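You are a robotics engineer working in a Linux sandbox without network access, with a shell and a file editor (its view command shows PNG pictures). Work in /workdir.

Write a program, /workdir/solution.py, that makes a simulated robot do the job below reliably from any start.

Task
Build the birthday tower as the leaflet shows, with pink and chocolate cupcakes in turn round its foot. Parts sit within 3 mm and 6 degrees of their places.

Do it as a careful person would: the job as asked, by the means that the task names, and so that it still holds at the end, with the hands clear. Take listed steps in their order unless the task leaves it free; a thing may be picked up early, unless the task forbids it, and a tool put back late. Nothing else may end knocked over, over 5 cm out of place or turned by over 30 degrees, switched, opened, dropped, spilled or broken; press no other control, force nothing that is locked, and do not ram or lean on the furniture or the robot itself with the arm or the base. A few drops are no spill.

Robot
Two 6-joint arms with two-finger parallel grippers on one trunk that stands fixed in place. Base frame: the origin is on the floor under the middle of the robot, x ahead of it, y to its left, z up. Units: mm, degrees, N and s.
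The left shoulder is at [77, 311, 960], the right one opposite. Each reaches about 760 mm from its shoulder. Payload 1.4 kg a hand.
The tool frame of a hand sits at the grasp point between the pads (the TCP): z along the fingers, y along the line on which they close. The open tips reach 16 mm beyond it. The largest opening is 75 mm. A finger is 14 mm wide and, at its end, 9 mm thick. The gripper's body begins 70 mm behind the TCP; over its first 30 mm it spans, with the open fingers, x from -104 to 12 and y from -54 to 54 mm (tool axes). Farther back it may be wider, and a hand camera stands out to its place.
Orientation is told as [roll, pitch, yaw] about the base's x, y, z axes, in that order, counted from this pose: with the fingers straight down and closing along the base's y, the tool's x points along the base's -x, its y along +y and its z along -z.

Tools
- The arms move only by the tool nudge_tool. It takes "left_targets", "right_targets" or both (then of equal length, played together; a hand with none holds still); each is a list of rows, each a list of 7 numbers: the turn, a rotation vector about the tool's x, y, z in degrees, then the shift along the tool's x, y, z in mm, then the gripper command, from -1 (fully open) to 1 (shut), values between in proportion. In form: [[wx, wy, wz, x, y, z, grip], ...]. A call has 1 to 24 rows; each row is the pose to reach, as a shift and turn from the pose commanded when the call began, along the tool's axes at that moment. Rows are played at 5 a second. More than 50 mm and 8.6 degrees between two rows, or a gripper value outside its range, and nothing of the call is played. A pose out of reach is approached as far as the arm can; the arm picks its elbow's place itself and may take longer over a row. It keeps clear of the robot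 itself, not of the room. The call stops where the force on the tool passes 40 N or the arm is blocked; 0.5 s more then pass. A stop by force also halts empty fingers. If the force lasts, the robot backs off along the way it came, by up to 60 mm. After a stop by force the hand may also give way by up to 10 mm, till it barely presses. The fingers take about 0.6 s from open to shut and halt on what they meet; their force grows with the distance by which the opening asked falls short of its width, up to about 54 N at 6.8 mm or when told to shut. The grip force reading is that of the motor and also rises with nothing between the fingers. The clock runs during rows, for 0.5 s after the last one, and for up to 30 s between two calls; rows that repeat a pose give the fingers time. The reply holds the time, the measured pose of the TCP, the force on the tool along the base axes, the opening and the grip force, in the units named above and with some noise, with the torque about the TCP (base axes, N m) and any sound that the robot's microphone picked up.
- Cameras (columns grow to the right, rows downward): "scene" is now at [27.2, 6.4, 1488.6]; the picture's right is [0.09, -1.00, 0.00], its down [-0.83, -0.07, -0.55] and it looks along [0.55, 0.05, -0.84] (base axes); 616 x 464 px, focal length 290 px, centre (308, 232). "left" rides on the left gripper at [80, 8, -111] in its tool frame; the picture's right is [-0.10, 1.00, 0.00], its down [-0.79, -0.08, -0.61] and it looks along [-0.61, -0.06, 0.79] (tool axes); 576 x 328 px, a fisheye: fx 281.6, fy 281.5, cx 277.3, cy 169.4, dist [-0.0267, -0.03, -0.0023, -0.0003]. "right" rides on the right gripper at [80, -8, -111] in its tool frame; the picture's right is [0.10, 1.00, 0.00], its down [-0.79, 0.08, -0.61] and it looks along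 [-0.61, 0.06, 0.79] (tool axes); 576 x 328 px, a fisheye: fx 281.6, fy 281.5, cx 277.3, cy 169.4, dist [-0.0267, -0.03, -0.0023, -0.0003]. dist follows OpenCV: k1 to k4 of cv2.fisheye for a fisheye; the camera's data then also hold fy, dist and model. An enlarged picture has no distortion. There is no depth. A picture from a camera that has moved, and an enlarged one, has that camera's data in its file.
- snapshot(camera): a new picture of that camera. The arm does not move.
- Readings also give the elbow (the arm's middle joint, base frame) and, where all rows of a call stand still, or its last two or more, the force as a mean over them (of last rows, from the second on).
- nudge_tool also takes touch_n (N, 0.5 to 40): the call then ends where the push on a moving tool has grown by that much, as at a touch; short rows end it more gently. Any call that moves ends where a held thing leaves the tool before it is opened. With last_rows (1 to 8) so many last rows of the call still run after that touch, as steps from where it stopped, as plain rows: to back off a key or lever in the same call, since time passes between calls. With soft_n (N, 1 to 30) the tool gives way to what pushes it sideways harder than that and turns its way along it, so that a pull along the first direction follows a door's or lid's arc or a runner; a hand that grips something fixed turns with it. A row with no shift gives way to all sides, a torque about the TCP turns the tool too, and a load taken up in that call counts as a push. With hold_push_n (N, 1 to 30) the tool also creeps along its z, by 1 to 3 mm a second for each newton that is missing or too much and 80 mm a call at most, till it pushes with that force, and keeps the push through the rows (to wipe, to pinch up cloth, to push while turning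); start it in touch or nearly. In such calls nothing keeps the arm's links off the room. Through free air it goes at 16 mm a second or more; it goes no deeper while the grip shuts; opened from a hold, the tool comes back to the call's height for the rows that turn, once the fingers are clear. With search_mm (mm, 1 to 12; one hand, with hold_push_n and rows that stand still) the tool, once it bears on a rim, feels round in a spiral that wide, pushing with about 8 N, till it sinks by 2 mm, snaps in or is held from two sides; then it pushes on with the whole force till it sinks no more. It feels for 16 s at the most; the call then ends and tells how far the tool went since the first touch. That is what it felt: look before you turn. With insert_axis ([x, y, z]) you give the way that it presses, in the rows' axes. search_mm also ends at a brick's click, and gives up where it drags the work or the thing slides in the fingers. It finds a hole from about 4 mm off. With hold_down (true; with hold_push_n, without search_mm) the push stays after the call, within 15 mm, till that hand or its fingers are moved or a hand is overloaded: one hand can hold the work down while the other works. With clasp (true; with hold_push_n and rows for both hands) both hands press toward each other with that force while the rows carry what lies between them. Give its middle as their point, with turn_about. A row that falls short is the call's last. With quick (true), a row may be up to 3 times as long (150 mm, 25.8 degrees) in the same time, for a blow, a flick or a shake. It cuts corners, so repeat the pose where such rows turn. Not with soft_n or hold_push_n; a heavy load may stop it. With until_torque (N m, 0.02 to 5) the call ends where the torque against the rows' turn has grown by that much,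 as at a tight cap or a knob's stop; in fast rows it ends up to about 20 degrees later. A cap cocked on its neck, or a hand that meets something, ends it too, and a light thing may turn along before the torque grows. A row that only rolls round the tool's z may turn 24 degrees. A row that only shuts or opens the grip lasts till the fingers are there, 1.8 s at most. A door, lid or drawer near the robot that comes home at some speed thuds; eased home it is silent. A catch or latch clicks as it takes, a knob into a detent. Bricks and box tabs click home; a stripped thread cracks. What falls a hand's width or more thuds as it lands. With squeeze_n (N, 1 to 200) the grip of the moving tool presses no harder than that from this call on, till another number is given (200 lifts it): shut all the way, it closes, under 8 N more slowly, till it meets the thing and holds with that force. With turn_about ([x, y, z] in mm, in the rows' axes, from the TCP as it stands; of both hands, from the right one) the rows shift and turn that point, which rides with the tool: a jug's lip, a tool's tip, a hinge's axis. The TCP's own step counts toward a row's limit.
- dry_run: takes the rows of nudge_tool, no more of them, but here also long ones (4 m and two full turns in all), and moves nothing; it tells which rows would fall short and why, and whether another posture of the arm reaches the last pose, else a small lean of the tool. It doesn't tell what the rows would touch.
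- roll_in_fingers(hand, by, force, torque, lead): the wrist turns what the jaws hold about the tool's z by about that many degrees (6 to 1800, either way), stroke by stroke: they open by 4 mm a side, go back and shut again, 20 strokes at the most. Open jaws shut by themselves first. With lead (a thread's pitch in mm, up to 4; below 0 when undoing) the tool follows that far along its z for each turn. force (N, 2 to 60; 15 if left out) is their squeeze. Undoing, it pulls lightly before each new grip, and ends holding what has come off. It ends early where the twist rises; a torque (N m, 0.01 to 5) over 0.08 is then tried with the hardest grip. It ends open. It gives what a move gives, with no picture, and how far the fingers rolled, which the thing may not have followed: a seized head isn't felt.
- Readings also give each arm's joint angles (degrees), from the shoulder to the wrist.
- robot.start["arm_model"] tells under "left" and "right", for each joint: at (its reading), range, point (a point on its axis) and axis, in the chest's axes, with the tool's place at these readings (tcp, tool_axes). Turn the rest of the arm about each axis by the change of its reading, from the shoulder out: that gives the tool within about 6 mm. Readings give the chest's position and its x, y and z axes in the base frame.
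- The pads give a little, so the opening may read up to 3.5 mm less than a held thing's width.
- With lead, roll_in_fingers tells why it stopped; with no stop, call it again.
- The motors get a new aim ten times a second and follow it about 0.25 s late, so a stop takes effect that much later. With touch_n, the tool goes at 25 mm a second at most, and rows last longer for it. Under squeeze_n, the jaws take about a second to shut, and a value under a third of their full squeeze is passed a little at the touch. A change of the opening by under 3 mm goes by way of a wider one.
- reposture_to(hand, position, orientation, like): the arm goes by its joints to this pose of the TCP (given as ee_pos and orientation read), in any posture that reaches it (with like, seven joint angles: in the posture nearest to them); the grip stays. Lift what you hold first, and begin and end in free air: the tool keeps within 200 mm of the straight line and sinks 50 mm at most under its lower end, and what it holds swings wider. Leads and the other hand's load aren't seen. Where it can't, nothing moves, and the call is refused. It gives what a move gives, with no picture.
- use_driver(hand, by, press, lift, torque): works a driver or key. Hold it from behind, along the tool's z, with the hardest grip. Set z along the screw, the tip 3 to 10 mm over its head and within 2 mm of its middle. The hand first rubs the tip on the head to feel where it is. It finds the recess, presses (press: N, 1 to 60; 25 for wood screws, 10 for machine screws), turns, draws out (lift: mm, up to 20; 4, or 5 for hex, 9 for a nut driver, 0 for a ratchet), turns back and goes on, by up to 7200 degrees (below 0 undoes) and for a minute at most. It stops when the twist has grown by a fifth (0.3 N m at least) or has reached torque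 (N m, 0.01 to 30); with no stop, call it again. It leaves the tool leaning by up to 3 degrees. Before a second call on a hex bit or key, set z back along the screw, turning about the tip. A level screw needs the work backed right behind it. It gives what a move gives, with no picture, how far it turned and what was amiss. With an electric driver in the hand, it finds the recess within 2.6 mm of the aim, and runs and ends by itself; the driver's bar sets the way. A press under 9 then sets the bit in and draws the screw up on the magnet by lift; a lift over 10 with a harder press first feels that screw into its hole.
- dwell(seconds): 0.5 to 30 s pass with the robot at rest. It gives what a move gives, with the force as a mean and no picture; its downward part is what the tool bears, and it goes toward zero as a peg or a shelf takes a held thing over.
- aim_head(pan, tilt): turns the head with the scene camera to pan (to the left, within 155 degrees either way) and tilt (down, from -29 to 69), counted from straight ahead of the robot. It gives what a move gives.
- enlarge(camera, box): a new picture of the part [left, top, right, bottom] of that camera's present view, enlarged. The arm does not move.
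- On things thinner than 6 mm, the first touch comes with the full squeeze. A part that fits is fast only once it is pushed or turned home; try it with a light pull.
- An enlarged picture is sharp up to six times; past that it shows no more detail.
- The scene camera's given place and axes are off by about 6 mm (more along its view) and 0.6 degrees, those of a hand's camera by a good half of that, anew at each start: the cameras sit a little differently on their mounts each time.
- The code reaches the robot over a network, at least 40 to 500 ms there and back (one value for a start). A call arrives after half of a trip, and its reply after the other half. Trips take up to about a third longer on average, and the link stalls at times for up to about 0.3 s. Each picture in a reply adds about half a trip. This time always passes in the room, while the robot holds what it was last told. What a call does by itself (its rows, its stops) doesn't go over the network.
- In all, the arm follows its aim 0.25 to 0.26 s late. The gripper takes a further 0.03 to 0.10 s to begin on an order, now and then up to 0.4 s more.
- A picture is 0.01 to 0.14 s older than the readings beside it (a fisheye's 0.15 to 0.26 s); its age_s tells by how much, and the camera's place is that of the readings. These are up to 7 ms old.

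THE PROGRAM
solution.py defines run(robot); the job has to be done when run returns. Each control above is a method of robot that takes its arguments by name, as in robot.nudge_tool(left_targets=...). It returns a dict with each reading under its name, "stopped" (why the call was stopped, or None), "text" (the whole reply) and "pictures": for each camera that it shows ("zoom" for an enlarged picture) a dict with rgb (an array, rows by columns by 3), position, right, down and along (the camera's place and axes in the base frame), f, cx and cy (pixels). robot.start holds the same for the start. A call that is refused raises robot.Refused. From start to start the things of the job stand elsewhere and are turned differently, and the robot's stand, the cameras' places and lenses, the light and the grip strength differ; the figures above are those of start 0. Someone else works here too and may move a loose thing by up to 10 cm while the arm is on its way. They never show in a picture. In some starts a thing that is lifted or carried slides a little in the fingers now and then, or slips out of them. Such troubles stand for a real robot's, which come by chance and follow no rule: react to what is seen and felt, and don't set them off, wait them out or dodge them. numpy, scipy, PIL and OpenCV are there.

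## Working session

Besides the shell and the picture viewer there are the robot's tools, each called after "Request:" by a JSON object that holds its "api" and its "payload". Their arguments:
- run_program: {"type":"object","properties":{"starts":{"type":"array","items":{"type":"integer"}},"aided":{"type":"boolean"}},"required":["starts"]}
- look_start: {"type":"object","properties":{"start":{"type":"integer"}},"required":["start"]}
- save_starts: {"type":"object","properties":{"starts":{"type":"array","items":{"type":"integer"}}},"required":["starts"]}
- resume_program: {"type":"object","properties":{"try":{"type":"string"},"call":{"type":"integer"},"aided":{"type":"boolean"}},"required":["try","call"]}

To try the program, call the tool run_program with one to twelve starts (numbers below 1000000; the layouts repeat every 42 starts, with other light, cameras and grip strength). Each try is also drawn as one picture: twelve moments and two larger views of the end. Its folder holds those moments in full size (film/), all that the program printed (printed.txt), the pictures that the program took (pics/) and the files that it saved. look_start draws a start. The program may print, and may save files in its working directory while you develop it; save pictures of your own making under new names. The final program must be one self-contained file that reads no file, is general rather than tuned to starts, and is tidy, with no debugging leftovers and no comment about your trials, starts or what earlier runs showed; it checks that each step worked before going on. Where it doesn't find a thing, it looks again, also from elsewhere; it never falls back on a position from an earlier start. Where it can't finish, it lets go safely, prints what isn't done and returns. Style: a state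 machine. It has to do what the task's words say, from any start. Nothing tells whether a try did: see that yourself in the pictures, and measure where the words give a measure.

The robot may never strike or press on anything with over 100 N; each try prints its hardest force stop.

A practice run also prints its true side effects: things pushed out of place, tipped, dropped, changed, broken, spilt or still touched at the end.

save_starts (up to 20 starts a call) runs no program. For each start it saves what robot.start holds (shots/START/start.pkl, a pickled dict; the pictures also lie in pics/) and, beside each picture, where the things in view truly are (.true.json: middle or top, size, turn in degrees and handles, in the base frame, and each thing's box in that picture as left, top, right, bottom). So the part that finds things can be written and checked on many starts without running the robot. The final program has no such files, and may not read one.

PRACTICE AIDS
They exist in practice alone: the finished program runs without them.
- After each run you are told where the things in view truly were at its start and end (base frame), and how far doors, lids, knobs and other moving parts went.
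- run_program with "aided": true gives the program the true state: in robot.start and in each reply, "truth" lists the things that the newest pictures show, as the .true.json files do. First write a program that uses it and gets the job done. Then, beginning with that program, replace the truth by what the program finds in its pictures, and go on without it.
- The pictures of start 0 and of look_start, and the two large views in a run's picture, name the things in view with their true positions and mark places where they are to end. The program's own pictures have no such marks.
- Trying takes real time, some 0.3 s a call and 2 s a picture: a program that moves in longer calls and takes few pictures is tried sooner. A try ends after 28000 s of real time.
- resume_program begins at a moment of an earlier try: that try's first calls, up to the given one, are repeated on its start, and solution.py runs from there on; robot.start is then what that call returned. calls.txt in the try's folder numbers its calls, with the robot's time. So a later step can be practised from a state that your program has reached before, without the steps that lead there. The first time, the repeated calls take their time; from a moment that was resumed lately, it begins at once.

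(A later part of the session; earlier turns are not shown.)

```bash
cd /workdir; cat src/g_job.py
```

```text
# ---------------------------------------------------------------- the job

STANDOFF = 50.0         # an empty hand pauses this far back along its fingers
CAKE_STANDOFF = 72.0
CAKE_DROP = 2.0         # the cake's weight bends the arm by about this much, unseen by its motors
PLATE_GIVE = 1.5        # and the cake's plate sinks by this much more between the pads
HOVER = 12.0            # a carried part pauses this far over the mouth of its seat
SQUEEZE = -3.0          # the least merit that a grip may have when no better one is left
SECTOR = 62.0           # rings this far round from the arm's side of the stand are in easy reach


def backed(pose, distance=STANDOFF):
    return pose + -distance * pose.R[:, 2]


def withdrawn(tool, kind):
    """Where the open hand is clear of the part that it has set down."""
    return tool @ Pose([-25, 0, 0]) if kind is CAKE else backed(tool)


def levelled(tool):
    """The same tool pose with one finger straight over the other."""
    return Pose(tool.p, swing(tool.R[:, 1] * np.sign(tool.R[2, 1])) @ tool.R)


def pitch_on(held):
    """How far the fingers lean forward when the part that they hold like this is upright."""
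    return np.degrees(np.arctan2(-held.R[0, 2], -held.R[2, 2]))


def holds(kind, fallen=False):
    """The ways to grip a part, as lists of tool poses in its frame that differ only in heading."""
    if kind is CAKE:
        return [[Pose(UP * kind.waist, lean(heading, pitch, roll)) @ Pose([-66.5, 0, 0]) for heading in range(0, 360, 5)]
                for roll in (90, -90) for pitch in range(60, 86, 5)]
    depth = max(5 if kind.soft else 2, fallen * (17 - 0.9 * (kind.lying @ (UP * kind.waist))[2]))
    styles = [(pitch, 0) for pitch in ([*range(50, 76, 5), *range(-55, -29, 5)] if fallen else range(20, 51, 5))]
    if kind.soft and not fallen:
        styles += [(53, 1.5), (56, 3)]      # a flat hand reaches farther, but must grip higher to stay off the table
    return [[Pose(UP * (kind.waist + rise), lean(heading, pitch)) @ Pose(-(depth + rise) * UP) for heading in range(0, 360, 9)]
            for pitch, rise in styles]


def awkwardness(arm, tools):
    """Small costs for a hand twisted out of the arm's plane, a straight elbow, and a pose that has failed."""
    p, R = np.array([tool.p for tool in tools]), np.array([tool.R for tool in tools])
    headings = bearing(np.where(abs(R[:, 2:, 1]) > 0.7, R[..., 2], np.cross(R[..., 1], UP)))
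    cost = 0.02 * abs(wrap(headings - bearing(p - arm.base))) + 0.1 * np.clip(65 - arm.solve(p, R)[0][:, 2], 0, 40)
    for failed in arm.shunned:
        cost += 2 * (norm(p - failed.p, axis=1) < 90) * (norm(rotvec(R @ failed.R.T), axis=1) < 12)
    return cost


class Job:
    """The state machine: each state is a method that returns the next one."""

    PATIENCE = 70       # states that may pass without another part being seated

    def __init__(self, robot):
        self.robot, self.gauge, self.pans = robot, Gauge(), cycle((0, 10, -10))
        self.arms = {name: Arm(robot, self.gauge, name) for name in ('left', 'right')}
        self.layout, self.scene, self.berth, self.parked = Layout(self.gauge), None, None, set()
        self.step, self.arm, self.turning = STEPS[0], None, None
        self.part = self.seat = self.hold = self.held = None
        self.aligned = 0    # how often the stand was turned to suit the cake
        self.strikes = 0    # setbacks with the part that is in the hand

    def run(self, state=None):
        state, most, idle = state or self.survey, 0, 0
        while state and idle < self.PATIENCE:
            try:
                mark(self, state)
                state = state()
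            except (Setback, self.robot.Refused) as setback:
                print(f'Setback: {setback}.')
                note('SETBACK', setback)
                state = self.survey if state == self.recover else self.recover
            seated = len(self.layout.seated(*STEPS))
            most, idle = max(most, seated), 0 if seated > most else idle + 1
        self.finish()

    # ---- moves

    def travel(self, arm, goal):
        balls = hand_balls(arm.gap)
        if self.held and arm is self.arm:
            balls = np.r_[balls, self.part.balls(self.held)]
        way, margin = route(arm, goal, balls, self.layout.airspace())
        self.parked.discard(arm)
        arm.move(*way, speed=70 if margin < 10 else 130 if self.held else 200)

    def park(self, *arms):
        for arm in arms:
            side = np.sign(arm.base[1])
            pose, laden = Pose([240, 540 * side, 1020], lean(45 * side, 15)), self.held and arm is self.arm
            if arm not in self.parked and not arm.load:
                if self.layout.fixtures:
                    self.travel(arm, pose)
                if not laden:
                    arm.rehome(pose)
                self.parked.add(arm)

    def use(self, name):
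        self.park(*(arm for arm in self.arms.values() if arm.name != name))
        self.arm = self.arms[name]
        return self.arm

    def face(self, arm, centre, heading, pitch, height, distance):
        """Takes the hand to a clear pose like this one before a point; False if there is none."""
        side = np.sign(arm.base[1])
        poses = [Pose(centre * [1, 1, 0] + UP * (height + rise) - (distance + back) * radial(heading + twist),
                      lean(heading + twist, pitch))
                 for twist in (0, 15 * side, 30 * side) for back in range(0, 180, 20) for rise in (0, 30, 60)]
        clear, room = assess(arm, np.array([pose.p for pose in poses]), np.array([pose.R for pose in poses]),
                             hand_balls(arm.gap), self.layout.blocks())
        fit = np.flatnonzero((clear > 40) & (room > 8))
        if len(fit):
            self.travel(arm, poses[fit[0]])
        return len(fit) > 0

    # ---- looks

    def missing(self, kind):
        """How many parts of a kind are neither seated, nor seen, nor in the hand."""
        return len(self.layout.vacant(kind)) - len(self.layout.loose(kind)) - bool(self.held and self.part.kind is kind)

    def find_loose(self, view, kind, upset):
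        """Adds the missing parts that a view shows as they were laid out or, if need be, anywhere and anyhow."""
        layout, missing, fallen = self.layout, self.missing(kind), []
        places = WORKSPACE[norm((WORKSPACE - self.gauge.stand().p)[:, :2], axis=1) > STAND_RADIUS + 10]
        found = spot(view, kind, places + UP * kind.rest) if missing else []
        if missing and layout.fixtures and (upset or len(found) < missing):
            if kind is CAKE:
                fallen = spot(view, kind, np.r_[layout.floor() + UP * kind.plunge, layout.seat(kind, 0).p + grid(20, 4)])
            else:
                fallen = spot(view, kind, layout.floor()) + spot(view, kind, layout.floor(), fallen=True)
            note('fallen', *[(round(s.share, 2), round(s.met.mean(), 2), s.pose.p.round().tolist(), round(s.pose.tilt)) for s in fallen])
            for sighting in fallen:
                sighting.share = min(sighting.share - 0.1, sighting.met.mean() + 0.1)
        note('survey', kind.name, missing, *[(round(s.share, 2), s.pose.p.round().tolist()) for s in found])
        for sighting in distinct(view, kind, [s for s in found + fallen if layout.is_new(s.pose @ kind.middle)])[:missing]:
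            pose = sighting.pose if sighting in fallen else upright(*sighting.pose.p[:2], kind.rest, sighting.pose.yaw)
            layout.parts.append(Part(kind, pose, upset=sighting in fallen))

    def sight_stand(self, camera, view, reach=0, turns=(0,), least=0.45):
        """Fits the stand near where it is believed to be, and learns from the fit."""
        guess, slack, model = self.gauge.stand(), [30, 30, 30, 6, 6, 10], self.layout.among_seated(stand_model)
        self.layout.hide(view, self.layout.loose(*STEPS))
        guesses = sweep(view, model, guess, reach, 4, turns, 4) if reach else [guess]
        sighting = best_sighting(view, model, guesses, slack, (20, 14, 10, 8, 6, 4, 3) if reach else (10, 7, 5))
        sighting = Sighting(view, model, sighting.pose, slack)
        note('stand', camera.name, sighting.share, guess.step_to(sighting.pose))
        if sighting.share < least:
            raise Setback('the stand is not where it was')
        camera.learn_stand(sighting)
        return sighting.pose

    def find_stand(self, view):
        """Finds the stand in the head's view, wherever it has got to."""
        known, doubt = self.gauge.stand(), 21 if self.layout.seated(*STEPS) else 45
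        stand = spot_stand(view, self.layout.among_seated(stand_model), known.yaw, doubt)
        if not stand:
            raise Setback('the stand is not to be seen')
        note('survey stand', stand.share, known.step_to(stand.pose))
        if norm((stand.pose.p - known.p)[:2]) > 6 or abs(wrap(stand.pose.yaw - known.yaw)) > 2:
            self.gauge.shift_stand(stand.pose, 50)
        self.scene.learn_stand(stand)
        view.pose = self.scene.eye()

    # ---- states

    def survey(self):
        """Finds the stand and the loose parts with the head's camera, and checks the seated ones."""
        layout = self.layout
        self.park(*self.arms.values())
        if not layout.fixtures:
            self.robot.aim_head(pan=next(self.pans), tilt=55)
            self.scene = Camera(self.robot, self.gauge, 'scene', self.robot.snapshot(camera='scene')['pictures']['scene'])
        view = self.scene.panorama()
        self.find_stand(view)
        if self.held:
            hide_arm(view, self.arm)
            view.cover(self.part.kind.hull(self.arm.pose @ self.held))
        layout.parts = [part for part in layout.parts if part.seat is None or not layout.is_gone(view, part)]
        upset = [kind for kind in STEPS if self.missing(kind) or any(part.upset for part in layout.loose(kind))]
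        layout.parts = layout.seated(*STEPS)
        for kinds in ((PILLAR, CAKE, CANDLE), (PINK, CHOCOLATE)):
            layout.hide(view, layout.parts)
            for kind in kinds:
                self.find_loose(view, kind, kind in upset)
                if not layout.fixtures and self.missing(kind) and (self.strikes < 3 or not layout.loose(kind)):
                    raise Setback(f'a {kind.name} is not to be seen')
        if not self.part and all(map(layout.loose, STEPS)):
            layout.note_fixtures(view, View(self.scene.lens, view.pose, self.scene.cast))
            note('counter', layout.fixtures['counter'])
            self.berth = layout.berth()
        if self.held:
            return self.carry
        if not self.arms['right'].calibrated:
            return self.calibrate
        return self.search if self.step and self.missing(self.step) else self.choose

    def calibrate(self):
        """Shows the stand to a hand's camera from several sides, and from over the hand's parts."""
        arm = self.use(next(name for name, arm in self.arms.items() if not arm.calibrated))
        centre, side = self.gauge.stand().p, np.sign(arm.base[1])
        parts = np.mean([part.pose.p for part in self.layout.parts if part.kind.hand == arm.name], 0)
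        ahead, across = bearing(centre - arm.base), bearing(centre - parts)
        views = [(ahead, 20, 910, 60), (ahead - 45 * side, 35, 880, 60), (ahead + 40 * side, 30, 890, 60),
                 (ahead, 20, 860, 190), (across, 20, 910, 230)]
        for index, view in enumerate(views):
            if self.face(arm, centre, *view):
                self.sight_stand(arm, arm.look(centre, 125), 24 if index else 48, (0,) if index else range(-6, 7, 3))
            if not index and not arm.learn_fingers():
                raise Setback(f'the {arm.name} fingertips do not stand out')
        arm.calibrated = True
        note(self.gauge.state)
        return self.survey if self.arms['right'].calibrated else self.calibrate

    def search(self):
        """Looks with the hands' cameras where the head cannot see; ends the job if no part is left to go on with."""
        kind, stand = self.step, self.gauge.stand().p
        for name in sorted(self.arms, key=lambda name: name != kind.hand):
            side = np.sign(self.arms[name].base[1])
            for centre in stand + [[110, 50 * side, 0], [200, 280 * side, 0], [0, 280 * side, 0]]:
                if self.missing(kind) and self.face(self.use(name), centre, bearing(centre - self.arm.base), 5, 960, 170):
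                    view = self.arm.look(centre, 260)
                    self.layout.hide(view, self.layout.parts)
                    self.find_loose(view, kind, True)
        return self.choose if self.layout.loose(kind) else None

    def choose(self):
        """Decides on the next move of the leaflet's steps; after each step all is looked over."""
        layout = self.layout
        kind = next((kind for kind in STEPS if layout.vacant(kind)), None)
        if kind is not self.step or kind and not layout.loose(kind):
            self.step = kind
            return self.survey
        if kind is None:
            return None
        self.turning = None if layout.strays(*STEPS) else self.plan_turn(kind)
        self.use('left' if self.turning else kind.hand)
        if self.turning:
            return self.turn
        self.plan_transfer(kind)
        return self.fetch_cake if kind is CAKE else self.fetch

    def ring_angles(self, rings):
        """How far round these rings lie from the side of the stand that faces the left arm."""
        stand = self.gauge.stand()
        return wrap(stand.yaw + bearing(rings) - bearing(self.arms['left'].base - stand.p))

    def plan_turn(self, kind):
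        """The empty ring by which to move the stand and the angle to turn it by, if that is called for."""
        layout = self.layout
        rings = np.concatenate([flavour.seats[layout.vacant(flavour)] for flavour in (PINK, CHOCOLATE)])
        angles = self.ring_angles(rings)
        handles = np.flatnonzero(abs(angles) <= SECTOR + 8)
        if not len(handles):
            return None
        if kind is PILLAR:
            if layout.seated(PILLAR) or norm(self.berth - self.gauge.stand().p) < 35:
                return None
            return rings[abs(angles).argmin()], 0.0
        wanted = self.ring_angles(kind.seats[layout.vacant(kind)])
        if len(rings) == 1 and layout.loose(CAKE):
            turns = [goal - angles[0] for goal in range(-45, 46, 5)]
            *worth, now = (plan[0] for plan in self.plan_cake(*turns, 0))
            eased = np.convolve(np.pad(worth, 2, 'wrap'), np.ones(5) / 5, 'valid') - 0.003 * np.abs(turns)
            self.aligned += 1
            if now < eased.max() - 0.7 * self.aligned or abs(angles[0]) > SECTOR:
                return rings[0], turns[eased.argmax()]
            return None
        if (abs(wanted) <= SECTOR).any() and len(handles) > 1:
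            return None

        def worth(option):
            beyond = np.sort(np.maximum(abs(wrap(wanted + option[1])) - 47, 0))[:2]
            return -beyond.sum() - 0.5 * beyond[0] - 0.05 * abs(option[1])
< truncated lines 280-432 >
            if any(s.share > 0.6 for flavour in (PINK, CHOCOLATE) for s in spot(view, flavour, part.pose.p + grid(80, 4))):
                raise Setback('another cupcake has been put beside it')
        tool = part.pose @ self.hold
        arm.move(backed(tool, 12), tool, speed=70)
        arm.settle(tool, tolerance=1.0)
        arm.close_on(kind)
        note('gap', arm.gap, arm.pose.step_to(tool))
        if not arm.grips(kind):
            raise Setback(f'the fingers missed the {kind.name}')
        held = arm.pose.inv() @ part.pose
        self.take(held + [0, -(held @ (UP * kind.waist))[1], 0])
        arm.move(arm.pose + UP * kind.lift, speed=50)
        return self.put_back if kind.soft and part.fallen else self.carry

    def fetch_cake(self):
        """Slips the fingers along the rim of the cake's plate, pinches it and lifts the cake."""
        arm, part, dip = self.arm, self.part, -self.hold.R[2, 2]
        gap = 14 + 60 * dip
        arm.set_gap(gap)
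        self.travel(arm, backed(part.pose @ self.hold, CAKE_STANDOFF))
        view = arm.look(arm.pose @ [35, 0, 55], 80)
        sighting = best_sighting(view, cake_model, sweep(view, cake_model, part.pose, 12, 2), [4, 4, 3, 0.3, 0.3, 0.5], (12, 8, 5, 3))
        note('part', sighting.share, part.pose.step_to(sighting.pose))
        if sighting.share < 0.45:
            raise Setback('the cake is not where it was')
        part.pose = Pose(sighting.pose.p, part.pose.R)
        tool = part.pose @ self.hold + UP * -14 * dip
        arm.move(backed(tool, CAKE_STANDOFF - 3), tool, speed=60)
        arm.settle(tool, tolerance=1.2)
        arm.close_on(CAKE)
        note('closing', arm.gap, tool.step_to(arm.pose))
        if not arm.grips(CAKE):
            raise Setback('the fingers missed the plate')
        self.take(levelled(self.hold).inv())
        self.hold, arm.load = part.pose.inv() @ arm.pose, (CAKE_WEIGHT, self.held @ CAKE.middle)
        arm.move(tool + UP * 60, speed=30)
        note('lifted', arm.gap, tool.step_to(arm.pose), arm.sag)
        return self.carry

    def sight_held(self, view):
        """Finds how the part sits in the fingers now; it may have slid or swung between them."""
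        arm, kind, tool = self.arm, self.part.kind, self.arm.pose
        if not arm.grips(kind):
            raise Setback(f'the {kind.name} slipped out')
        model = gripped(kind.model, self.held, arm.gap / kind.width if kind.soft else 1)
        axes, ray = np.kron(np.eye(2), tool.R), (tool.p - view.pose.p) / norm(tool.p - view.pose.p)

        def fit(guesses, slide, turn):
            slack = axes @ np.diag(np.square([slide, 0.6, slide, 0.8, turn, 0.8])) @ axes.T
            return best_sighting(view, model, guesses, slack, CLOSE_FIT)

        def placed(pose):
            """Where the part is most likely to be, since slides go downward."""
            return ranged(view, pose, tool.p, 0.28 * (1 + UP * norm(np.cross(pose.p - tool.p, ray))))

        sighting = fit([tool], 1, 1.5)
        note('held', sighting.share, tool.step_to(sighting.pose) @ axes, arm.gap, arm.force)
        if sighting.share < 0.75 or norm(sighting.pose.p - tool.p) > 2:
            guesses = sweep(view, model, tool, 16, 2, range(-42, 43, 3), 5, tool.R[:, [2, 0, 1]])
            slid = fit(guesses + [sighting.pose], 3, 4)
            note('slid', slid.share, tool.step_to(slid.pose) @ axes)
            if slid.share > sighting.share + 0.06:
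                sighting = fit([placed(slid.pose), Pose(placed(slid.pose).p, tool.R)], 0.6, 6)
        if sighting.share < 0.4:
            raise Setback(f'the {kind.name} is not to be seen in the fingers')
        note('in hand', tool.step_to(placed(sighting.pose)))
        self.held = tool.inv() @ placed(sighting.pose) @ self.held

    def is_askew(self):
        """Whether a cupcake is held so that the hand would have no room, or its camera no view of the ring."""
        return self.part.kind.soft and not 0 < pitch_on(self.held) < 58

    def carry(self):
        """Brings the part over its seat, or over another if that has no room, with the hand on the best side."""
        kind, layout = self.part.kind, self.layout
        if self.is_askew():
            return self.put_back
        for least, index in product((SQUEEZE, 2 * SQUEEZE), sorted(layout.vacant(kind), key=lambda seat: seat != self.seat)):
            seat = layout.seat(kind, index)
            tools = [seat @ upright(0, 0, 0, yaw) @ self.held.inv() for yaw in range(0, 360, 90 if kind is CAKE else 2)]
            worth, cost = self.rate_places(kind, tools, layout.blocks())
            best = (worth - cost + 3 * np.minimum(worth, 0)).argmax()
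            note('carry', worth[best], cost[best])
            if worth[best] > least:
                self.seat = index
                self.travel(self.arm, tools[best] + UP * (kind.plunge + HOVER))
                return self.insert
        raise Setback(f'held like this, the {kind.name} has no room at its seat')

    def sight_seat(self, view):
        """Where the seat is, as a view of the hand's camera shows it."""
        arm, kind, layout = self.arm, self.part.kind, self.layout
        view.cover(kind.hull(arm.pose @ self.held))
        if kind is CANDLE:
            cake = layout.seated(CAKE)[0]
            model = layout.among_seated(cake_model, cake.pose, *layout.seated(PILLAR, PINK, CHOCOLATE, CAKE))
            support = Sighting(view, model, layout.pose(cake), [3, 3, 2, 0.4, 0.4, 3], CLOSE_FIT)
            note('cake', support.share, layout.pose(cake).step_to(support.pose))
            support = support.pose
        else:
            support = self.sight_stand(arm, view)
        return arm.eye() @ view.pose.inv() @ support @ Pose(kind.seats[self.seat])

    def sight_cake(self):
        """Finds the carried cake and the stand under it with the head's camera; returns the seat."""
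        arm = self.arm
        if not arm.grips(CAKE):
            raise Setback('the cake slipped out')
        drops = self.sight_pillars()
        drop = np.mean(drops or CAKE_DROP)
        tool = arm.pose + -UP * drop
        view, model = self.scene.look(self.gauge.stand().p + UP * 60, 150), gripped(cake_model, self.held)
        hide_arm(view, arm)
        guesses = sweep(view, model, tool, 16, 2, range(-21, 22, 3))
        sighting = best_sighting(view, model, guesses, [9, 9, 0.05, 2, 2, 9])
        note('above', sighting.share, tool.step_to(sighting.pose))
        if sighting.share < 0.45:
            raise Setback('the cake is not to be seen in the fingers')
        self.held = tool.inv() @ sighting.pose @ self.held
        view.cover(CAKE.hull(tool @ self.held))
        try:
            self.sight_stand(self.scene, view, least=0.7)
        except Setback:
            if not drops:
                raise
        return view.pose @ self.scene.eye().inv() @ self.layout.seat(CAKE, 0) + UP * (drop + PLATE_GIVE)

    def sight_pillars(self):
        """Looks under the carried cake at the two nearest pillars; tells by each how far the hand has dropped."""
        view = self.arm.look(self.gauge.stand().p + UP * 60, 110)
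        poses = sorted(map(self.layout.pose, self.layout.seated(PILLAR)), key=lambda pose: norm(pose.p - view.pose.p))
        drops = []
        for pose in poses[:2]:
            sighting = Sighting(view, pillar_model, pose + UP * CAKE_DROP, [3, 3, 3, 0.5, 0.5, 3], CLOSE_FIT)
            shift = sighting.pose.p - pose.p
            note('pillar', sighting.share, shift)
            if sighting.share > 0.6 and norm(shift[:2]) < 6:
                drops.append(shift[2])
        return drops

    def insert(self):
        """Lines the part up with its seat as a camera shows both, and sets it down."""
        arm, kind, bias = self.arm, self.part.kind, ORIGIN
        for detour in (None, None, 180, 0, 90):
            if kind is CAKE:
                seat = self.sight_cake()
            else:
                view = arm.look(arm.pose @ self.held.p, 70)
                self.sight_held(view)
                if self.is_askew():
                    return self.put_back
                before, seat = self.sight_grip(view), self.sight_seat(view)
            pose = arm.pose @ self.held
            note('seat', pose.p - seat.p, pose.tilt)
            turn = seat.R @ rot(UP * 90 * round(wrap(pose.yaw - seat.yaw) / 90)) if kind is CAKE else swing(pose.R[:, 2]) @ pose.R
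            target = Pose(seat.p, turn) @ self.held.inv()
            if detour is not None:
                # A cupcake that the rim of its ring has tipped leans toward the ring's middle.
                tipped = kind.soft and pose.tilt > 4
                bias = bias + 2 * radial(bearing(pose.R[:, 2])) if tipped else 2 * radial(bearing(target.R[:, 2]) + detour)
            aim, tip = target + bias, self.held @ (UP * kind.bodies[0][1])
            arm.move(aim + UP * (kind.plunge + 3), speed=50)
            arm.settle(aim + UP * (kind.plunge + 2.2), tip, 0.7)
            arm.move(aim + -UP * kind.press, speed=22, free=False)
            miss = arm.pose @ tip - target @ tip
            note('insert', miss, arm.pose.step_to(target)[3:])
            if miss[2] < 0.45 * kind.plunge and norm(miss[:2]) < 4.5:
                if kind is CAKE:
                    return self.release
                after = self.sight_grip(arm.look(arm.pose @ self.held.p, 70))
                note('grip', before, after)
                if after[0] > before[0] - 0.2 and after[1] - before[1] < 0.35 * kind.plunge:
                    return self.release
            arm.move(arm.pose + UP * (kind.plunge + HOVER - miss[2]), speed=40, free=False)
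        raise Setback(f'the {kind.name} does not go into its seat')

    def sight_grip(self, view):
        """How well the held part shows where it should, and how far it has ridden up in the fingers."""
        kind, tool = self.part.kind, self.arm.pose
        model = gripped(sunk(kind.model), self.held, self.arm.gap / kind.width if kind.soft else 1)
        sighting = Sighting(view, model, tool, [0.7, 0.7, 4, 2, 2, 0.5], CLOSE_FIT)
        return sighting.share, (sighting.pose.p - tool.p)[2]

    def let_go(self):
        """Opens the fingers and draws them back; returns where the part was left."""
        arm, kind = self.arm, self.part.kind
        if arm.load:
            arm.load, arm.sag = None, np.zeros(6)
        arm.relax()
        arm.set_gap(kind.gaps[1])
        pose, self.held = arm.pose @ self.held, None
        return pose

    def release(self):
        """Lets go, draws back and checks how the part stands."""
        arm, part, kind, layout = self.arm, self.part, self.part.kind, self.layout
        seat = layout.seat(kind, self.seat)
        pose = seat @ upright(0, 0, 0, 90 * round(wrap(self.let_go().yaw - seat.yaw) / 90))
        part.seat, part.pose = self.seat, self.gauge.stand().inv() @ pose
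        layout.parts.append(part)
        arm.move(withdrawn(arm.pose, kind), speed=50)
        view = (self.scene if kind is CAKE else arm).look(pose @ kind.middle, max(70, 1.5 * kind.radius))
        if kind is CAKE:
            hide_arm(view, arm)
        sighting = Sighting(view, sunk(kind.model) if kind.soft else kind.model, pose, [3, 3, 1.5, 2, 2, 5], CLOSE_FIT)
        note('placed', sighting.share, pose.step_to(sighting.pose))
        astray = spot_astray(view, kind, pose, sighting.share)
        if astray:
            print(f'The {kind.name} does not sit in its place and is gripped again.')
            part.seat, part.pose, part.upset = None, astray, True
        elif sighting.share < 0.35:
            raise Setback(f'the {kind.name} is not to be seen in its place')
        return self.choose

    def resting_places(self):
        """Tool poses that set the held part down where it came from or, a cupcake, on a free spot of the tray."""
        part, held = self.part, self.held
        if part.kind is CAKE:
            return [part.pose @ self.hold]
        if not part.kind.soft:
            return [part.pose @ upright(0, 0, 0, yaw) @ held.inv() for yaw in range(0, 360, 10)]
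        # Set down with a lean, a cupcake rights itself.
        pitch, blocks = np.clip(pitch_on(held), -30, 48), self.layout.blocks()
        rise = 17 * abs(np.sin(np.radians(pitch_on(held) - pitch)))
        spots = sorted(self.layout.spots, key=lambda spot: -clearance(np.r_[spot + UP * 50, 20][None], blocks))
        return [Pose(spot + UP * rise, lean(bearing(spot - self.arm.base) + twist, pitch)) @ Pose(-held.p)
                for spot in spots[:len(spots) - len(self.layout.loose(PINK, CHOCOLATE))] for twist in range(-60, 61, 10)]

    def put_back(self):
        """Sets the part in the hand down, to be gripped anew."""
        arm, part, kind, tools = self.arm, self.part, self.part.kind, self.resting_places()
        worth = merit(arm, [[tool, withdrawn(tool, kind), tool + UP * kind.lift] for tool in tools], kind.gaps, self.layout.blocks())
        tool = tools[(worth - awkwardness(arm, tools) - [0.01 * norm(tool.p - arm.base) for tool in tools]).argmax()]
        note('put back', tool.p, worth.max())
        self.travel(arm, tool + UP * max(kind.lift, 30))
        arm.move(tool + UP * (kind.plunge + 3), speed=50)
        with suppress(Setback):
            arm.settle(tool + UP * (kind.plunge + 2))
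            arm.move(tool + -UP, speed=22, free=False)
        part.pose = self.let_go()
        self.layout.parts.append(part)
        arm.move(withdrawn(arm.pose, kind), speed=50)
        return self.survey

    def recover(self):
        """Backs the hand out of the work, with what it still holds, so that all can be looked at anew."""
        arm = self.arm
        if self.held:
            arm.wait()
            if not arm.grips(self.part.kind):
                self.held = arm.load = None
        if arm and arm not in self.parked:
            arm.shunned.append(arm.pose)
            if not self.held:
                arm.set_gap(min(arm.gap + 14, arm.OPENING))
            at_plate = abs(arm.pose.R[2, 1]) > 0.7 and not self.held
            arm.move(withdrawn(arm.pose, CAKE) if at_plate else arm.pose + UP * 25, speed=50)
        self.strikes += 1
        if self.held and self.strikes % 2 == 0:
            return self.put_back
        return self.carry if self.held and self.part.kind is CAKE else self.survey

    def finish(self):
        """Sets down what is still held, clears the hands and tells what isn't done."""
        for arm in 2 * list(self.arms.values()):
            with suppress(Setback, self.robot.Refused):
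                if self.held:
                    self.put_back()
                self.park(arm)
        for kind in STEPS:
            if self.layout.vacant(kind):
                print(f'Not done: {len(self.layout.vacant(kind))} of {len(kind.seats)} ({kind.name}) not in place.')
        if not any(map(self.layout.vacant, STEPS)):
            print('The tower is built.')


def run(robot):
    Job(robot).run()
```

```bash
cd /workdir; sed -n 278,435p src/g_job.py
```

```text
            beyond = np.sort(np.maximum(abs(wrap(wanted + option[1])) - 47, 0))[:2]
            return -beyond.sum() - 0.5 * beyond[0] - 0.05 * abs(option[1])

        return max(((rings[handle], goal - angles[handle]) for handle in handles for goal in range(-60, 61, 5)), key=worth)

    def turn(self):
        """Grips an empty ring and slides or turns the stand by it."""
        arm, (ring, angle), stand = self.arm, self.turning, self.gauge.stand()
        goal = upright(*self.berth, stand.yaw + angle)
        stages = [Pose(*stage) for stage in zip(*between(stand, goal, np.linspace(0, 1, int(abs(angle) / 12) + 2)))]
        options = [(twist, pitch) for twist in range(-40, 41, 10) for pitch in range(10, 41, 10)]
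        grips = [Pose(ring + UP * 1.5, lean(bearing(-ring) + twist, pitch)) @ Pose([-3, 0, -16]) for twist, pitch in options]
        fixed = self.layout.surroundings()[1:]
        worth = np.minimum(
            merit(arm, [[stand @ grip + UP * 8, backed(stand @ grip)] for grip in grips], 62, self.layout.blocks()),
            merit(arm, [[stage @ grip for stage in stages] + [backed(goal @ grip)] for grip in grips], 62, fixed))
        best = (worth - np.abs(options) @ [0.02, 0.03] - awkwardness(arm, [stand @ grip for grip in grips]) / 2).argmax()
        note('turn', ring, angle, goal.p, options[best], worth[best])
        if worth[best] < SQUEEZE:
            raise Setback('the stand cannot be turned from here')
        grip = grips[best]
        arm.set_gap(62)
        self.travel(arm, backed(stand @ grip))
        stand = self.sight_stand(arm, arm.look(stand.p, 125), 8)
        arm.move(stand @ grip + UP * 7, speed=70)
        arm.settle(stand @ grip, tolerance=1.5)
        arm.set_gap(0)
        note('ring gap', arm.gap)
        if abs(arm.gap - 48) > 4:
            raise Setback('the fingers missed the ring')
        grip = stand.inv() @ arm.pose
        try:
            ticks = np.linspace(0, 1, int(max(abs(angle) / 4, norm(goal.p - stand.p) / 8)) + 4)[1:]
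            path = [Pose(*stage) @ grip for stage in zip(*between(stand, goal, ticks ** 2 * (3 - 2 * ticks)))]
            arm.follow([arm.solve(pose.p, pose.R)[0] for pose in path], free=False)
            arm.relax()
        finally:
            arm.set_gap(62)
            self.gauge.shift_stand(arm.pose @ grip.inv(), 10)
        note('lag', goal.step_to(self.gauge.stand()))
        arm.move(backed(arm.pose + UP * 10), speed=70)
        self.sight_stand(arm, arm.look(self.gauge.stand().p, 125), 40, range(-24, 25, 4))
        return self.choose

    def rate_places(self, kind, tools, blocks):
        """The merit and the cost of setting down a part with each of these tool poses."""
        arm = self.arms[kind.hand]
        stations = [[tool, withdrawn(tool, kind), tool + UP * (kind.plunge + HOVER)] for tool in tools]
        worth, cost = merit(arm, stations, kind.gaps, blocks), awkwardness(arm, tools)
        if kind is CAKE:
            eye, stand = self.scene.eye().p, self.gauge.stand().p
            for point, weight in ((stand + CAKE.seats[0] + CAKE.middle, 0.1), (stand, 0.03)):
                cost += [weight * max(95 - forearm_gap(arm, tool, eye, point), 0) if fit > -10 else 0
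                         for tool, fit in zip(tools, worth)]
        return worth, cost

    def plan_cake(self, *turns):
        """For each of these turns of the stand, the best grip on the cake: its worth, merit and pose."""
        arm, layout, stand = self.arms['right'], self.layout, self.gauge.stand()
        part, seat = layout.loose(CAKE)[0], Pose(stand.p + CAKE.seats[0])
        blocks, best, rated = layout.blocks(part), [(-np.inf,)] * len(turns), {}
        for family in holds(CAKE):
            picks, side = [part.pose @ hold for hold in family], np.sign(family[0].R[2, 1])
            dip = np.degrees(np.arcsin(-family[0].R[2, 2]))
            pick = merit(arm, [[tool, backed(tool, CAKE_STANDOFF), tool + UP * 60] for tool in picks], 15 + dip, blocks)
            if side not in rated:
                rated[side] = np.array(self.rate_places(CAKE, [seat @ levelled(hold) for hold in family], blocks))
            cost = 0.15 * dip + awkwardness(arm, picks) / 2
            for index, quarter in product(range(len(turns)), range(4)):
                shift = round((stand.yaw + turns[index]) / 5) + 18 * quarter
                place, extra = np.roll(rated[side], -shift, 1)
                both = np.minimum(pick, place + 2)
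                worth = np.minimum(both, 7) - cost - extra / 2
                if worth.max() > best[index][0]:
                    best[index] = worth.max(), both[worth.argmax()], family[worth.argmax()]
        return best

    def choose_seat(self, kind):
        """Pillars and candles go in from the far side; cupcakes leave empty rings to turn the stand by."""
        layout, seats = self.layout, self.layout.vacant(kind)
        for stray in layout.strays(kind):
            return min(seats, key=lambda seat: norm(layout.seat(kind, seat).p - stray.pose.p))
        if not kind.soft:
            return max(seats, key=lambda seat: norm(layout.seat(kind, seat).p - self.arm.base))
        angles = dict(zip(seats, abs(self.ring_angles(kind.seats[seats]))))
        near = [seat for seat in seats if angles[seat] <= SECTOR] or seats
        return min(near, key=lambda seat: (((seat + 1) % 4 in seats) + ((seat - 1) % 4 in seats), angles[seat]))

    def plan_transfer(self, kind):
        """Chooses a part, a seat and a grip that suits both."""
        arm, layout, self.seat = self.arm, self.layout, self.choose_seat(kind)
        fallen = [part for part in layout.loose(kind) if part.fallen]
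        parts, seat = (layout.strays(kind) or fallen)[:1] or layout.loose(kind), layout.seat(kind, self.seat)
        if kind is PILLAR and parts[0].fallen and parts[0].pose.R[:, 2] @ (parts[0].pose.p - arm.base) < 0:
            parts[0].pose = parts[0].pose @ Pose(UP * kind.height, rot([180, 0, 0]))

        def blindness(tools, pose, blocks):
            eyes = np.array([backed(tool) @ arm.mount.p for tool in tools])
            return 6 * hiddenness(eyes, pose @ np.outer([0.3, 1, 1.7], kind.middle), blocks)

        def rate_seating(family):
            if kind.soft and parts[0].fallen:
                return 8, 0.05 * abs(pitch_on(family[0].inv()))
            tools, blocks = [seat @ hold for hold in family], layout.blocks(*layout.strays(kind)[:1])
            room, cost = self.rate_places(kind, tools, blocks)
            cost += blindness(tools, seat, blocks) + 0.2 * abs(pitch_on(family[0].inv()) - kind.pitch)
            return room[(room - cost).argmax()], cost[(room - cost).argmax()]

        def options():
            for family in holds(kind, parts[0].fallen):
                place, extra = rate_seating(family)
                for part in parts:
                    tools, blocks = [part.pose @ hold for hold in family], layout.blocks(part)
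                    pick = merit(arm, [[tool, backed(tool), tool + UP * kind.lift] for tool in tools], kind.gaps, blocks)
                    cost = awkwardness(arm, tools) + blindness(tools, part.pose, blocks) + 0.01 * part.pose.p[0]
                    best = (pick - cost).argmax()
                    both = min(pick[best], place)
                    yield both - cost[best] - extra + 3 * min(both, 0), both, family[best], part

        choices = [(*self.plan_cake(0)[0], parts[0])] if kind is CAKE else options()
        _, room, self.hold, self.part = max(choices, key=lambda choice: choice[0])
        note('plan', kind.name, self.part.pose.p, self.seat, room, pitch_on(self.hold.inv()))
        if room < (0 if self.part.fallen and not kind.soft else SQUEEZE):
            self.give_up(f'no grip on a {kind.name} has room')

    def give_up(self, reason):
        """Leaves the chosen part for now; a place that disappoints again and again is not tried any more."""
        self.layout.misses.append(self.part.pose @ self.part.kind.middle)
        raise Setback(reason)

    def take(self, held):
        """Notes that the part is in the hand now, at this pose."""
        self.layout.parts.remove(self.part)
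        self.held, self.strikes = held, 0

    def fetch(self):
        """Looks at the part from close by, grips it and lifts it out."""
        arm, part, kind = self.arm, self.part, self.part.kind
        if part.fallen:
            self.layout.misses.append(part.pose @ kind.middle)
        arm.set_gap(kind.gaps[1])
        self.travel(arm, backed(part.pose @ self.hold))
        view = arm.look(part.pose @ kind.middle, 70)
        guesses = sweep(view, kind.model, part.pose, 22, 2, range(-15, 16, 5) if part.fallen else (0,))
        sighting = best_sighting(view, kind.model, guesses, LEANING if part.upset else [8, 8, 3, 0.3, 0.3, 10])
        note('part', sighting.share, part.pose.step_to(sighting.pose))
        if sighting.share < 0.45:
            self.give_up(f'the {kind.name} is not where it was')
        seen = Pose(sighting.pose.p, part.pose.R @ swing(sighting.pose.R[:, 2] @ part.pose.R).T)
        expected, part.pose = part.pose, seen
        if norm(expected.step_to(seen)) > 9:
            return self.choose
        if kind.soft and not part.upset:
            part.pose = ranged(view, seen + kind.middle, expected @ kind.middle, [0.9, 0.9, 4]) + -kind.middle
            self.layout.hide(view, self.layout.parts)
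            if any(s.share > 0.6 for flavour in (PINK, CHOCOLATE) for s in spot(view, flavour, part.pose.p + grid(80, 4))):
                raise Setback('another cupcake has been put beside it')
        tool = part.pose @ self.hold
```

```bash
cd /workdir; cat src/e_find.py src/b_view.py
```

```text
# ---------------------------------------------------------------- finding things

STANDING = [8, 8, 1.0, 0.2, 0.2, 10]        # slack of a thing that stands on a known level
LEANING = [8, 8, 2.0, 3, 3, 10]             # and of one that has come down anyhow
CLOSE_FIT = (12, 8, 5, 3, 2)                # pixels within which edges are sought, pass by pass, from close by
WORKSPACE = grid(640, 4) + [500, -30, 0]
WORKSPACE = WORKSPACE[abs(WORKSPACE[:, 0] - 500) < 290]


def peaks(places, scores, least, apart, count):
    """Indices of the best places that lie some way from each other."""
    scores, chosen = scores.copy(), []
    while len(chosen) < count and (scores > least).any():
        chosen.append(scores.argmax())
        scores[norm(places - places[chosen[-1]], axis=1) < apart] = 0
    return chosen


def colour_share(view, colour, places, marks):
    """For each place, the share of these points round it that show the colour."""
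    return np.mean([sample(view.colours[colour], pixels) * view.shows(pixels)
                    for mark in marks for pixels in [view.project(places + mark)]], 0)


def best_sighting(view, model, guesses, slack, reaches=(8, 5, 3, 2)):
    return max((Sighting(view, model, guess, slack, reaches) for guess in guesses), key=lambda s: s.share)


def ranged(view, pose, prior, doubts):
    """A fitted pose slid along its line of sight toward a prior place, for a picture tells direction far better
    than distance; the prior's doubts along x, y and z are told as shares of the picture's doubt in distance."""
    ray = (pose.p - view.pose.p) / norm(pose.p - view.pose.p)
    pull = ray / np.square(doubts)
    return pose + ray * (pull @ (prior - pose.p)) / (pull @ ray + 1)


def distinct(view, kind, sightings):
    """The good sightings, best first, less those that are the same thing seen in another way."""
    kept, pixels = [], []
    for sighting in sorted(sightings, key=lambda s: -s.share):
        middle = sighting.pose @ kind.middle
        apart = max(1.3 * kind.radius, 16) * view.scale(middle)
        if sighting.share > 0.5 and all(norm(view.project(middle) - pixel) > apart for pixel in pixels):
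            kept.append(sighting)
            pixels.append(view.project(middle))
    return kept


def spot(view, kind, places, fallen=False):
    """Sightings of the parts of a kind that stand, or lie, near any of these places."""
    posture, ring = kind.lying if fallen else Pose(), radial(np.arange(0, 360, 30))
    turns = range(0, 360, 12) if fallen else range(0, 90, 9) if kind is CAKE else (0,)
    marks = posture @ kind.marks.mean(0) + kind.radius / 3 * ring if fallen else kind.marks
    scores = colour_share(view, kind.colour, places, marks)
    places, scores = places[scores > 0.2], scores[scores > 0.2]
    scores -= colour_share(view, kind.colour, places, UP * (posture @ kind.middle) + (1.5 * kind.radius + 8) * ring)
    found, model = [], gripped(kind.model, posture)
    for index in peaks(places, scores, 0.15, max(kind.radius, 12), 4 + 4 * len(kind.seats)):
        guesses = sweep(view, model, Pose(places[index]), 9 + 0.25 * kind.radius, 2, turns, 2)
        found.append(best_sighting(view, model, guesses, LEANING if fallen else STANDING))
        found[-1].pose = found[-1].pose @ posture
    return distinct(view, kind, found)


def spot_stand(view, model, yaw, doubt):
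    """The stand anywhere on the table, turned within `doubt` of `yaw`; or None."""
    places, ring = WORKSPACE + UP * DECK, radial(np.arange(0, 360, 15))
    scores = colour_share(view, 'blue', places, 122 * ring) - colour_share(view, 'blue', places, 140 * ring)
    guesses = [guess for index in peaks(places, scores, 0.2, 100, 2) for half in (-doubt, 0)
               for guess in sweep(view, model, upright(*places[index], yaw + half), 8, 2, range(0, doubt, 3), 1)]
    sighting = guesses and best_sighting(view, model, guesses, [20, 20, 10, 0.7, 0.7, 10], (8, 6, 4, 3, 2))
    return sighting if sighting and sighting.share > 0.5 else None


def spot_astray(view, kind, seat, share):
    """The pose of a part that fits a view clearly better off its seat than the given share in it, or None."""
    if share < 0.55:
        sighting = best_sighting(view, kind.model, sweep(view, kind.model, seat + UP * 3, 16, 2), [8, 8, 4, 8, 8, 10])
        note('astray', sighting.share, seat.step_to(sighting.pose))
        if sighting.share > max(share + 0.15, 0.5) and norm(sighting.pose.p - seat.p) > 4:
            return sighting.pose
    if kind.soft:
        on_rim = [seat.moved(np.r_[UP * kind.plunge / 2 - 2.5 * way, 9 * np.cross(UP, way)])
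                  for way in radial(np.arange(0, 360, 60))]
        sighting = best_sighting(view, sunk(kind.model), on_rim, [3, 3, 3, 8, 8, 5], CLOSE_FIT)
        note('rim', sighting.share, seat.step_to(sighting.pose))
        if sighting.share > share + 0.15 and sighting.pose.tilt > 6 and (sighting.pose.p - seat.p)[2] > 1.2:
            return sighting.pose
    return None


# ---------------------------------------------------------------- pictures

def ramp(value, low, high):
    return np.clip((value - low) / (high - low), 0, 1)


def sample(image, pixels):
    flat = pixels.reshape(-1, 2).astype(np.float32)
    grid = np.resize(flat, (len(flat) // 1024 + 1, 1024, 2))
    values = cv2.remap(image, grid, None, cv2.INTER_LINEAR, borderMode=cv2.BORDER_REPLICATE)
    return values.ravel()[:len(flat)].reshape(pixels.shape[:-1])


def camera_pose(picture):
    axes = np.array([picture['right'], picture['down'], picture['along']]).T
    return Pose(picture['position'], Rotation.from_matrix(axes).as_matrix())


def colour_cast(picture):
    """The mean tint of a wide picture, most of which shows grey furniture and floor."""
    pixels = cv2.blur(picture['rgb'].astype(np.float32), (5, 5))[::4, ::4].reshape(-1, 3)
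    pixels = pixels[(pixels.min(1) > 50) & (pixels.max(1) < 240)]
    return np.median(pixels / pixels.mean(1, keepdims=True), 0)


def to_pixels(lens, points):
    flat = points[..., :2] / np.maximum(points[..., 2:], 1)
    if lens.get('model') == 'fisheye':
        reach = norm(flat, axis=-1, keepdims=True) + 1e-9
        angle = np.arctan(reach)
        flat = flat / reach * angle * np.polyval([*lens['dist'][::-1], 1], angle ** 2)
    return flat * lens['f'] + [lens['cx'] - 0.5, lens['cy'] - 0.5]


class View:
    """A picture from a known place, as maps of lightness, of tints and of the things' colours."""

    CONTRAST = {'light': 0.08, 'blue': 0.04, 'yellow': 0.05, 'rosy': 0.025}

    def __init__(self, picture, pose, cast):
        self.lens, self.pose = picture, pose
        image = cv2.GaussianBlur(picture['rgb'].astype(np.float32), (0, 0), 0.8) / cast
        r, g, b = cv2.split(image)
        mean, red = (r + g + b) / 3, (r - g) / (r + g + 20)
        blue, yellow = (b - r) / (b + r + 20), (g - b) / (g + b + 20)
        rosy = (r + b - 2 * g) / (r + b + 2 * g + 40)
        self.tints = {'light': np.log(mean + 12), 'blue': blue, 'yellow': yellow, 'rosy': rosy}
        self.colours = {
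            'any': np.ones_like(mean),
            'cool': ramp(blue, -0.03, 0.02),
            'blue': ramp(blue, 0.06, 0.14),
            'gold': ramp(yellow, 0.25, 0.38),
            'warm': ramp(-blue, 0.06, 0.12),
            'pink': ramp(rosy, 0.035, 0.07) * ramp(red, 0.05, 0.1) * ramp(yellow, 0.03, -0.01),
            'brown': ramp(red, 0.04, 0.09) * ramp(rosy, 0.0, 0.02) * ramp(yellow, -0.02, 0.02)
                     * ramp(yellow, 0.3, 0.2) * ramp(mean, 130, 95),
            'white': ramp(np.hypot(blue, rosy), 0.17, 0.1) * ramp(mean, 70, 110),
            'dark': ramp(mean, 130, 100) * ramp(abs(blue), 0.3, 0.2),
        }
        self.covered = np.zeros_like(mean)

    def project(self, points):
        return to_pixels(self.lens, (points - self.pose.p) @ self.pose.R)

    def cover(self, points):
        """Marks the hull of these points as hiding whatever lies behind it."""
        hull = cv2.convexHull(np.clip(self.project(points), -4000, 4000).astype(np.int32))
        cv2.fillConvexPoly(self.covered, hull, 1.0)

    def shows(self, pixels):
        height, width = self.covered.shape
        inside = (pixels > 3).all(-1) & (pixels < [width - 4, height - 4]).all(-1)
        return inside & (sample(self.covered, pixels) < 0.5)

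    def scale(self, point):
        """Pixels to a millimetre at this point."""
        return self.lens['f'] / max((point - self.pose.p) @ self.pose.R[:, 2], 60)


class Outline:
    """Points on a model's edges as one camera sees them.

    An edge's style is (tint, sign, colour, roughness): going inward the tint rises (+1), falls
    (-1) or does either (0), just inside lies that colour, and it strays by so many millimetres.
    """

    def __init__(self, view, model, pose):
        edges = model(pose.inv() @ view.pose.p)
        self.view = view
        self.points, along, inward = (np.concatenate([e[i] for e in edges]) for i in (1, 2, 3))
        self.styles = list(dict.fromkeys(e[0] for e in edges))
        self.style = np.repeat([self.styles.index(e[0]) for e in edges], [len(e[1]) for e in edges])
        self.stray = np.maximum(np.array([s[3] for s in self.styles])[self.style] * view.scale(pose.p), 0.7)
        self.pixels = view.project(pose @ self.points)
        self.along = view.project(pose @ (self.points + 0.1 * along)) - self.pixels
        self.along /= norm(self.along, axis=1)[:, None] + 1e-9
        across = self.along[:, ::-1] * [-1, 1]
        inside = view.project(pose @ (self.points + 0.1 * inward)) - self.pixels
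        self.normals = across * np.where((across * inside).sum(1) < 0, -1, 1)[:, None]

    def match(self, clouds, spread):
        """For each placement of its points, the share of the outline with an edge within `spread` px."""
        pixels = self.view.project(clouds)
        shown, met = self.view.shows(pixels), np.zeros(pixels.shape[:2])
        for index, (tint, sign, colour, _) in enumerate(self.styles):
            chosen = self.style == index
            offset = self.normals[chosen] * (spread + self.stray[chosen, None])
            inside, outside = pixels[:, chosen] + offset, pixels[:, chosen] - offset
            rise = (sample(self.view.tints[tint], inside) - sample(self.view.tints[tint], outside)) / View.CONTRAST[tint]
            met[:, chosen] = ramp(sign * rise if sign else abs(rise), 0.4, 1.5) * sample(self.view.colours[colour], inside)
        return (met * shown).sum(1) / np.maximum(shown.sum(1), 0.3 * len(self.points))

    def trace(self, reach):
        """The pixel of the best edge within `reach` px of each point, and its weight."""
        steps = np.arange(-reach - 3, reach + 4.0)
        lines = self.pixels[:, None] + self.normals[:, None] * steps[:, None]
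        rise, gate = np.zeros((2, len(lines), len(steps) - 2))
        for index, (tint, sign, colour, _) in enumerate(self.styles):
            chosen = self.style == index
            profile = sum(sample(self.view.tints[tint], lines[chosen] + side * self.along[chosen, None])
                          for side in (-1.2, 0, 1.2)) / (3 * View.CONTRAST[tint])
            slope = profile[:, 2:] - profile[:, :-2]
            rise[chosen] = sign * slope if sign else abs(slope)
            gate[chosen] = sample(self.view.colours[colour], lines[chosen, 2:] + 1.5 * self.normals[chosen, None])
        peaks = (rise[:, 1:-1] >= rise[:, 2:]) & (rise[:, 1:-1] > rise[:, :-2]) & (gate[:, 1:-1] > 0.3)
        score = peaks * np.sqrt(np.maximum(rise[:, 1:-1], 0)) * np.exp(-(steps[2:-2] / reach) ** 2 / 2)
        row, best = np.arange(len(lines)), score.argmax(1)
        before, top, after = (rise[row, best + k] for k in range(3))
        offset = steps[best + 2] + np.clip((before - after) / 2 / np.minimum(before - 2 * top + after, -1e-9), -0.5, 0.5)
        weight = np.minimum(top, 1) * (top > 0.3) * (score[row, best] > 0) * self.view.shows(self.pixels)
        return self.pixels + self.normals * offset[:, None], weight


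class Sighting:
    """A model's pose fitted to a view, held near `prior` by the spreads in `slack`.

    `share` tells how much of the visible outline lies on edges, `information` how firmly the
    picture alone fixes the pose.
    """

    def __init__(self, view, model, pose, slack, reaches=(8, 5, 3, 2), prior=None):
        prior = prior or pose
        stiffness = np.diag(np.asarray(slack, float) ** -2) if np.ndim(slack) == 1 else np.linalg.inv(slack)
        for reach in reaches:
            outline = Outline(view, model, pose)
            found, strength = outline.trace(max(reach, int(2 * outline.stray.max())))
            for narrowing in 0.7 ** np.arange(4):
                points = pose @ outline.points
                pixels = view.project(points)
                miss = ((found - pixels) * outline.normals).sum(1)
                slope = np.stack([((view.project(points + d) - pixels) * outline.normals).sum(1)
                                  for d in np.eye(3) * 0.01], 1) / 0.01
                slope = np.c_[slope, np.radians(np.cross(points - pose.p, slope))]
                width = np.maximum(outline.stray, 0.45 * reach * narrowing)
                weight = strength * (0.7 / outline.stray) / (1 + (miss / width) ** 2) ** 2
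                self.information = slope.T @ (slope * weight[:, None])
                pull = slope.T @ (weight * miss) + stiffness @ pose.step_to(prior)
                pose = pose.moved(np.linalg.solve(self.information + stiffness, pull))
        self.pose, self.outline, self.miss = pose, outline, miss
        self.met = (abs(miss) < 1.9 * outline.stray) & (strength > 0)
        self.share = self.met.sum() / max(view.shows(outline.pixels).sum(), 0.2 * len(miss))


def grid(reach, step):
    """Level shifts that fill a disc."""
    ticks = np.arange(-(reach // step), reach // step + 1) * step
    shifts = np.stack([*np.meshgrid(ticks, ticks), np.zeros((len(ticks),) * 2)], -1).reshape(-1, 3)
    return shifts[norm(shifts, axis=1) <= reach]


def sweep(view, model, guess, reach, step, turns=(0,), count=3, plane=np.eye(3)):
    """The poses near a guess, shifted by up to `reach` and turned in a plane, at which the outline matches best."""
    shifts, ranked = grid(reach, step) @ plane.T, []
    for turn in turns:
        pose = guess.moved(np.r_[0, 0, 0, plane[:, 2] * turn])
        outline = Outline(view, model, pose)
        scores = outline.match(pose @ outline.points + shifts[:, None], 0.5 * step * view.scale(guess.p) + 0.8)
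        for _ in range(count):
            best = scores.argmax()
            ranked.append((scores[best], pose + shifts[best]))
            scores[norm(shifts - shifts[best], axis=1) < 2.5 * step] = 0
    return [pose for _, pose in sorted(ranked, key=lambda entry: -entry[0])[:count]]
```

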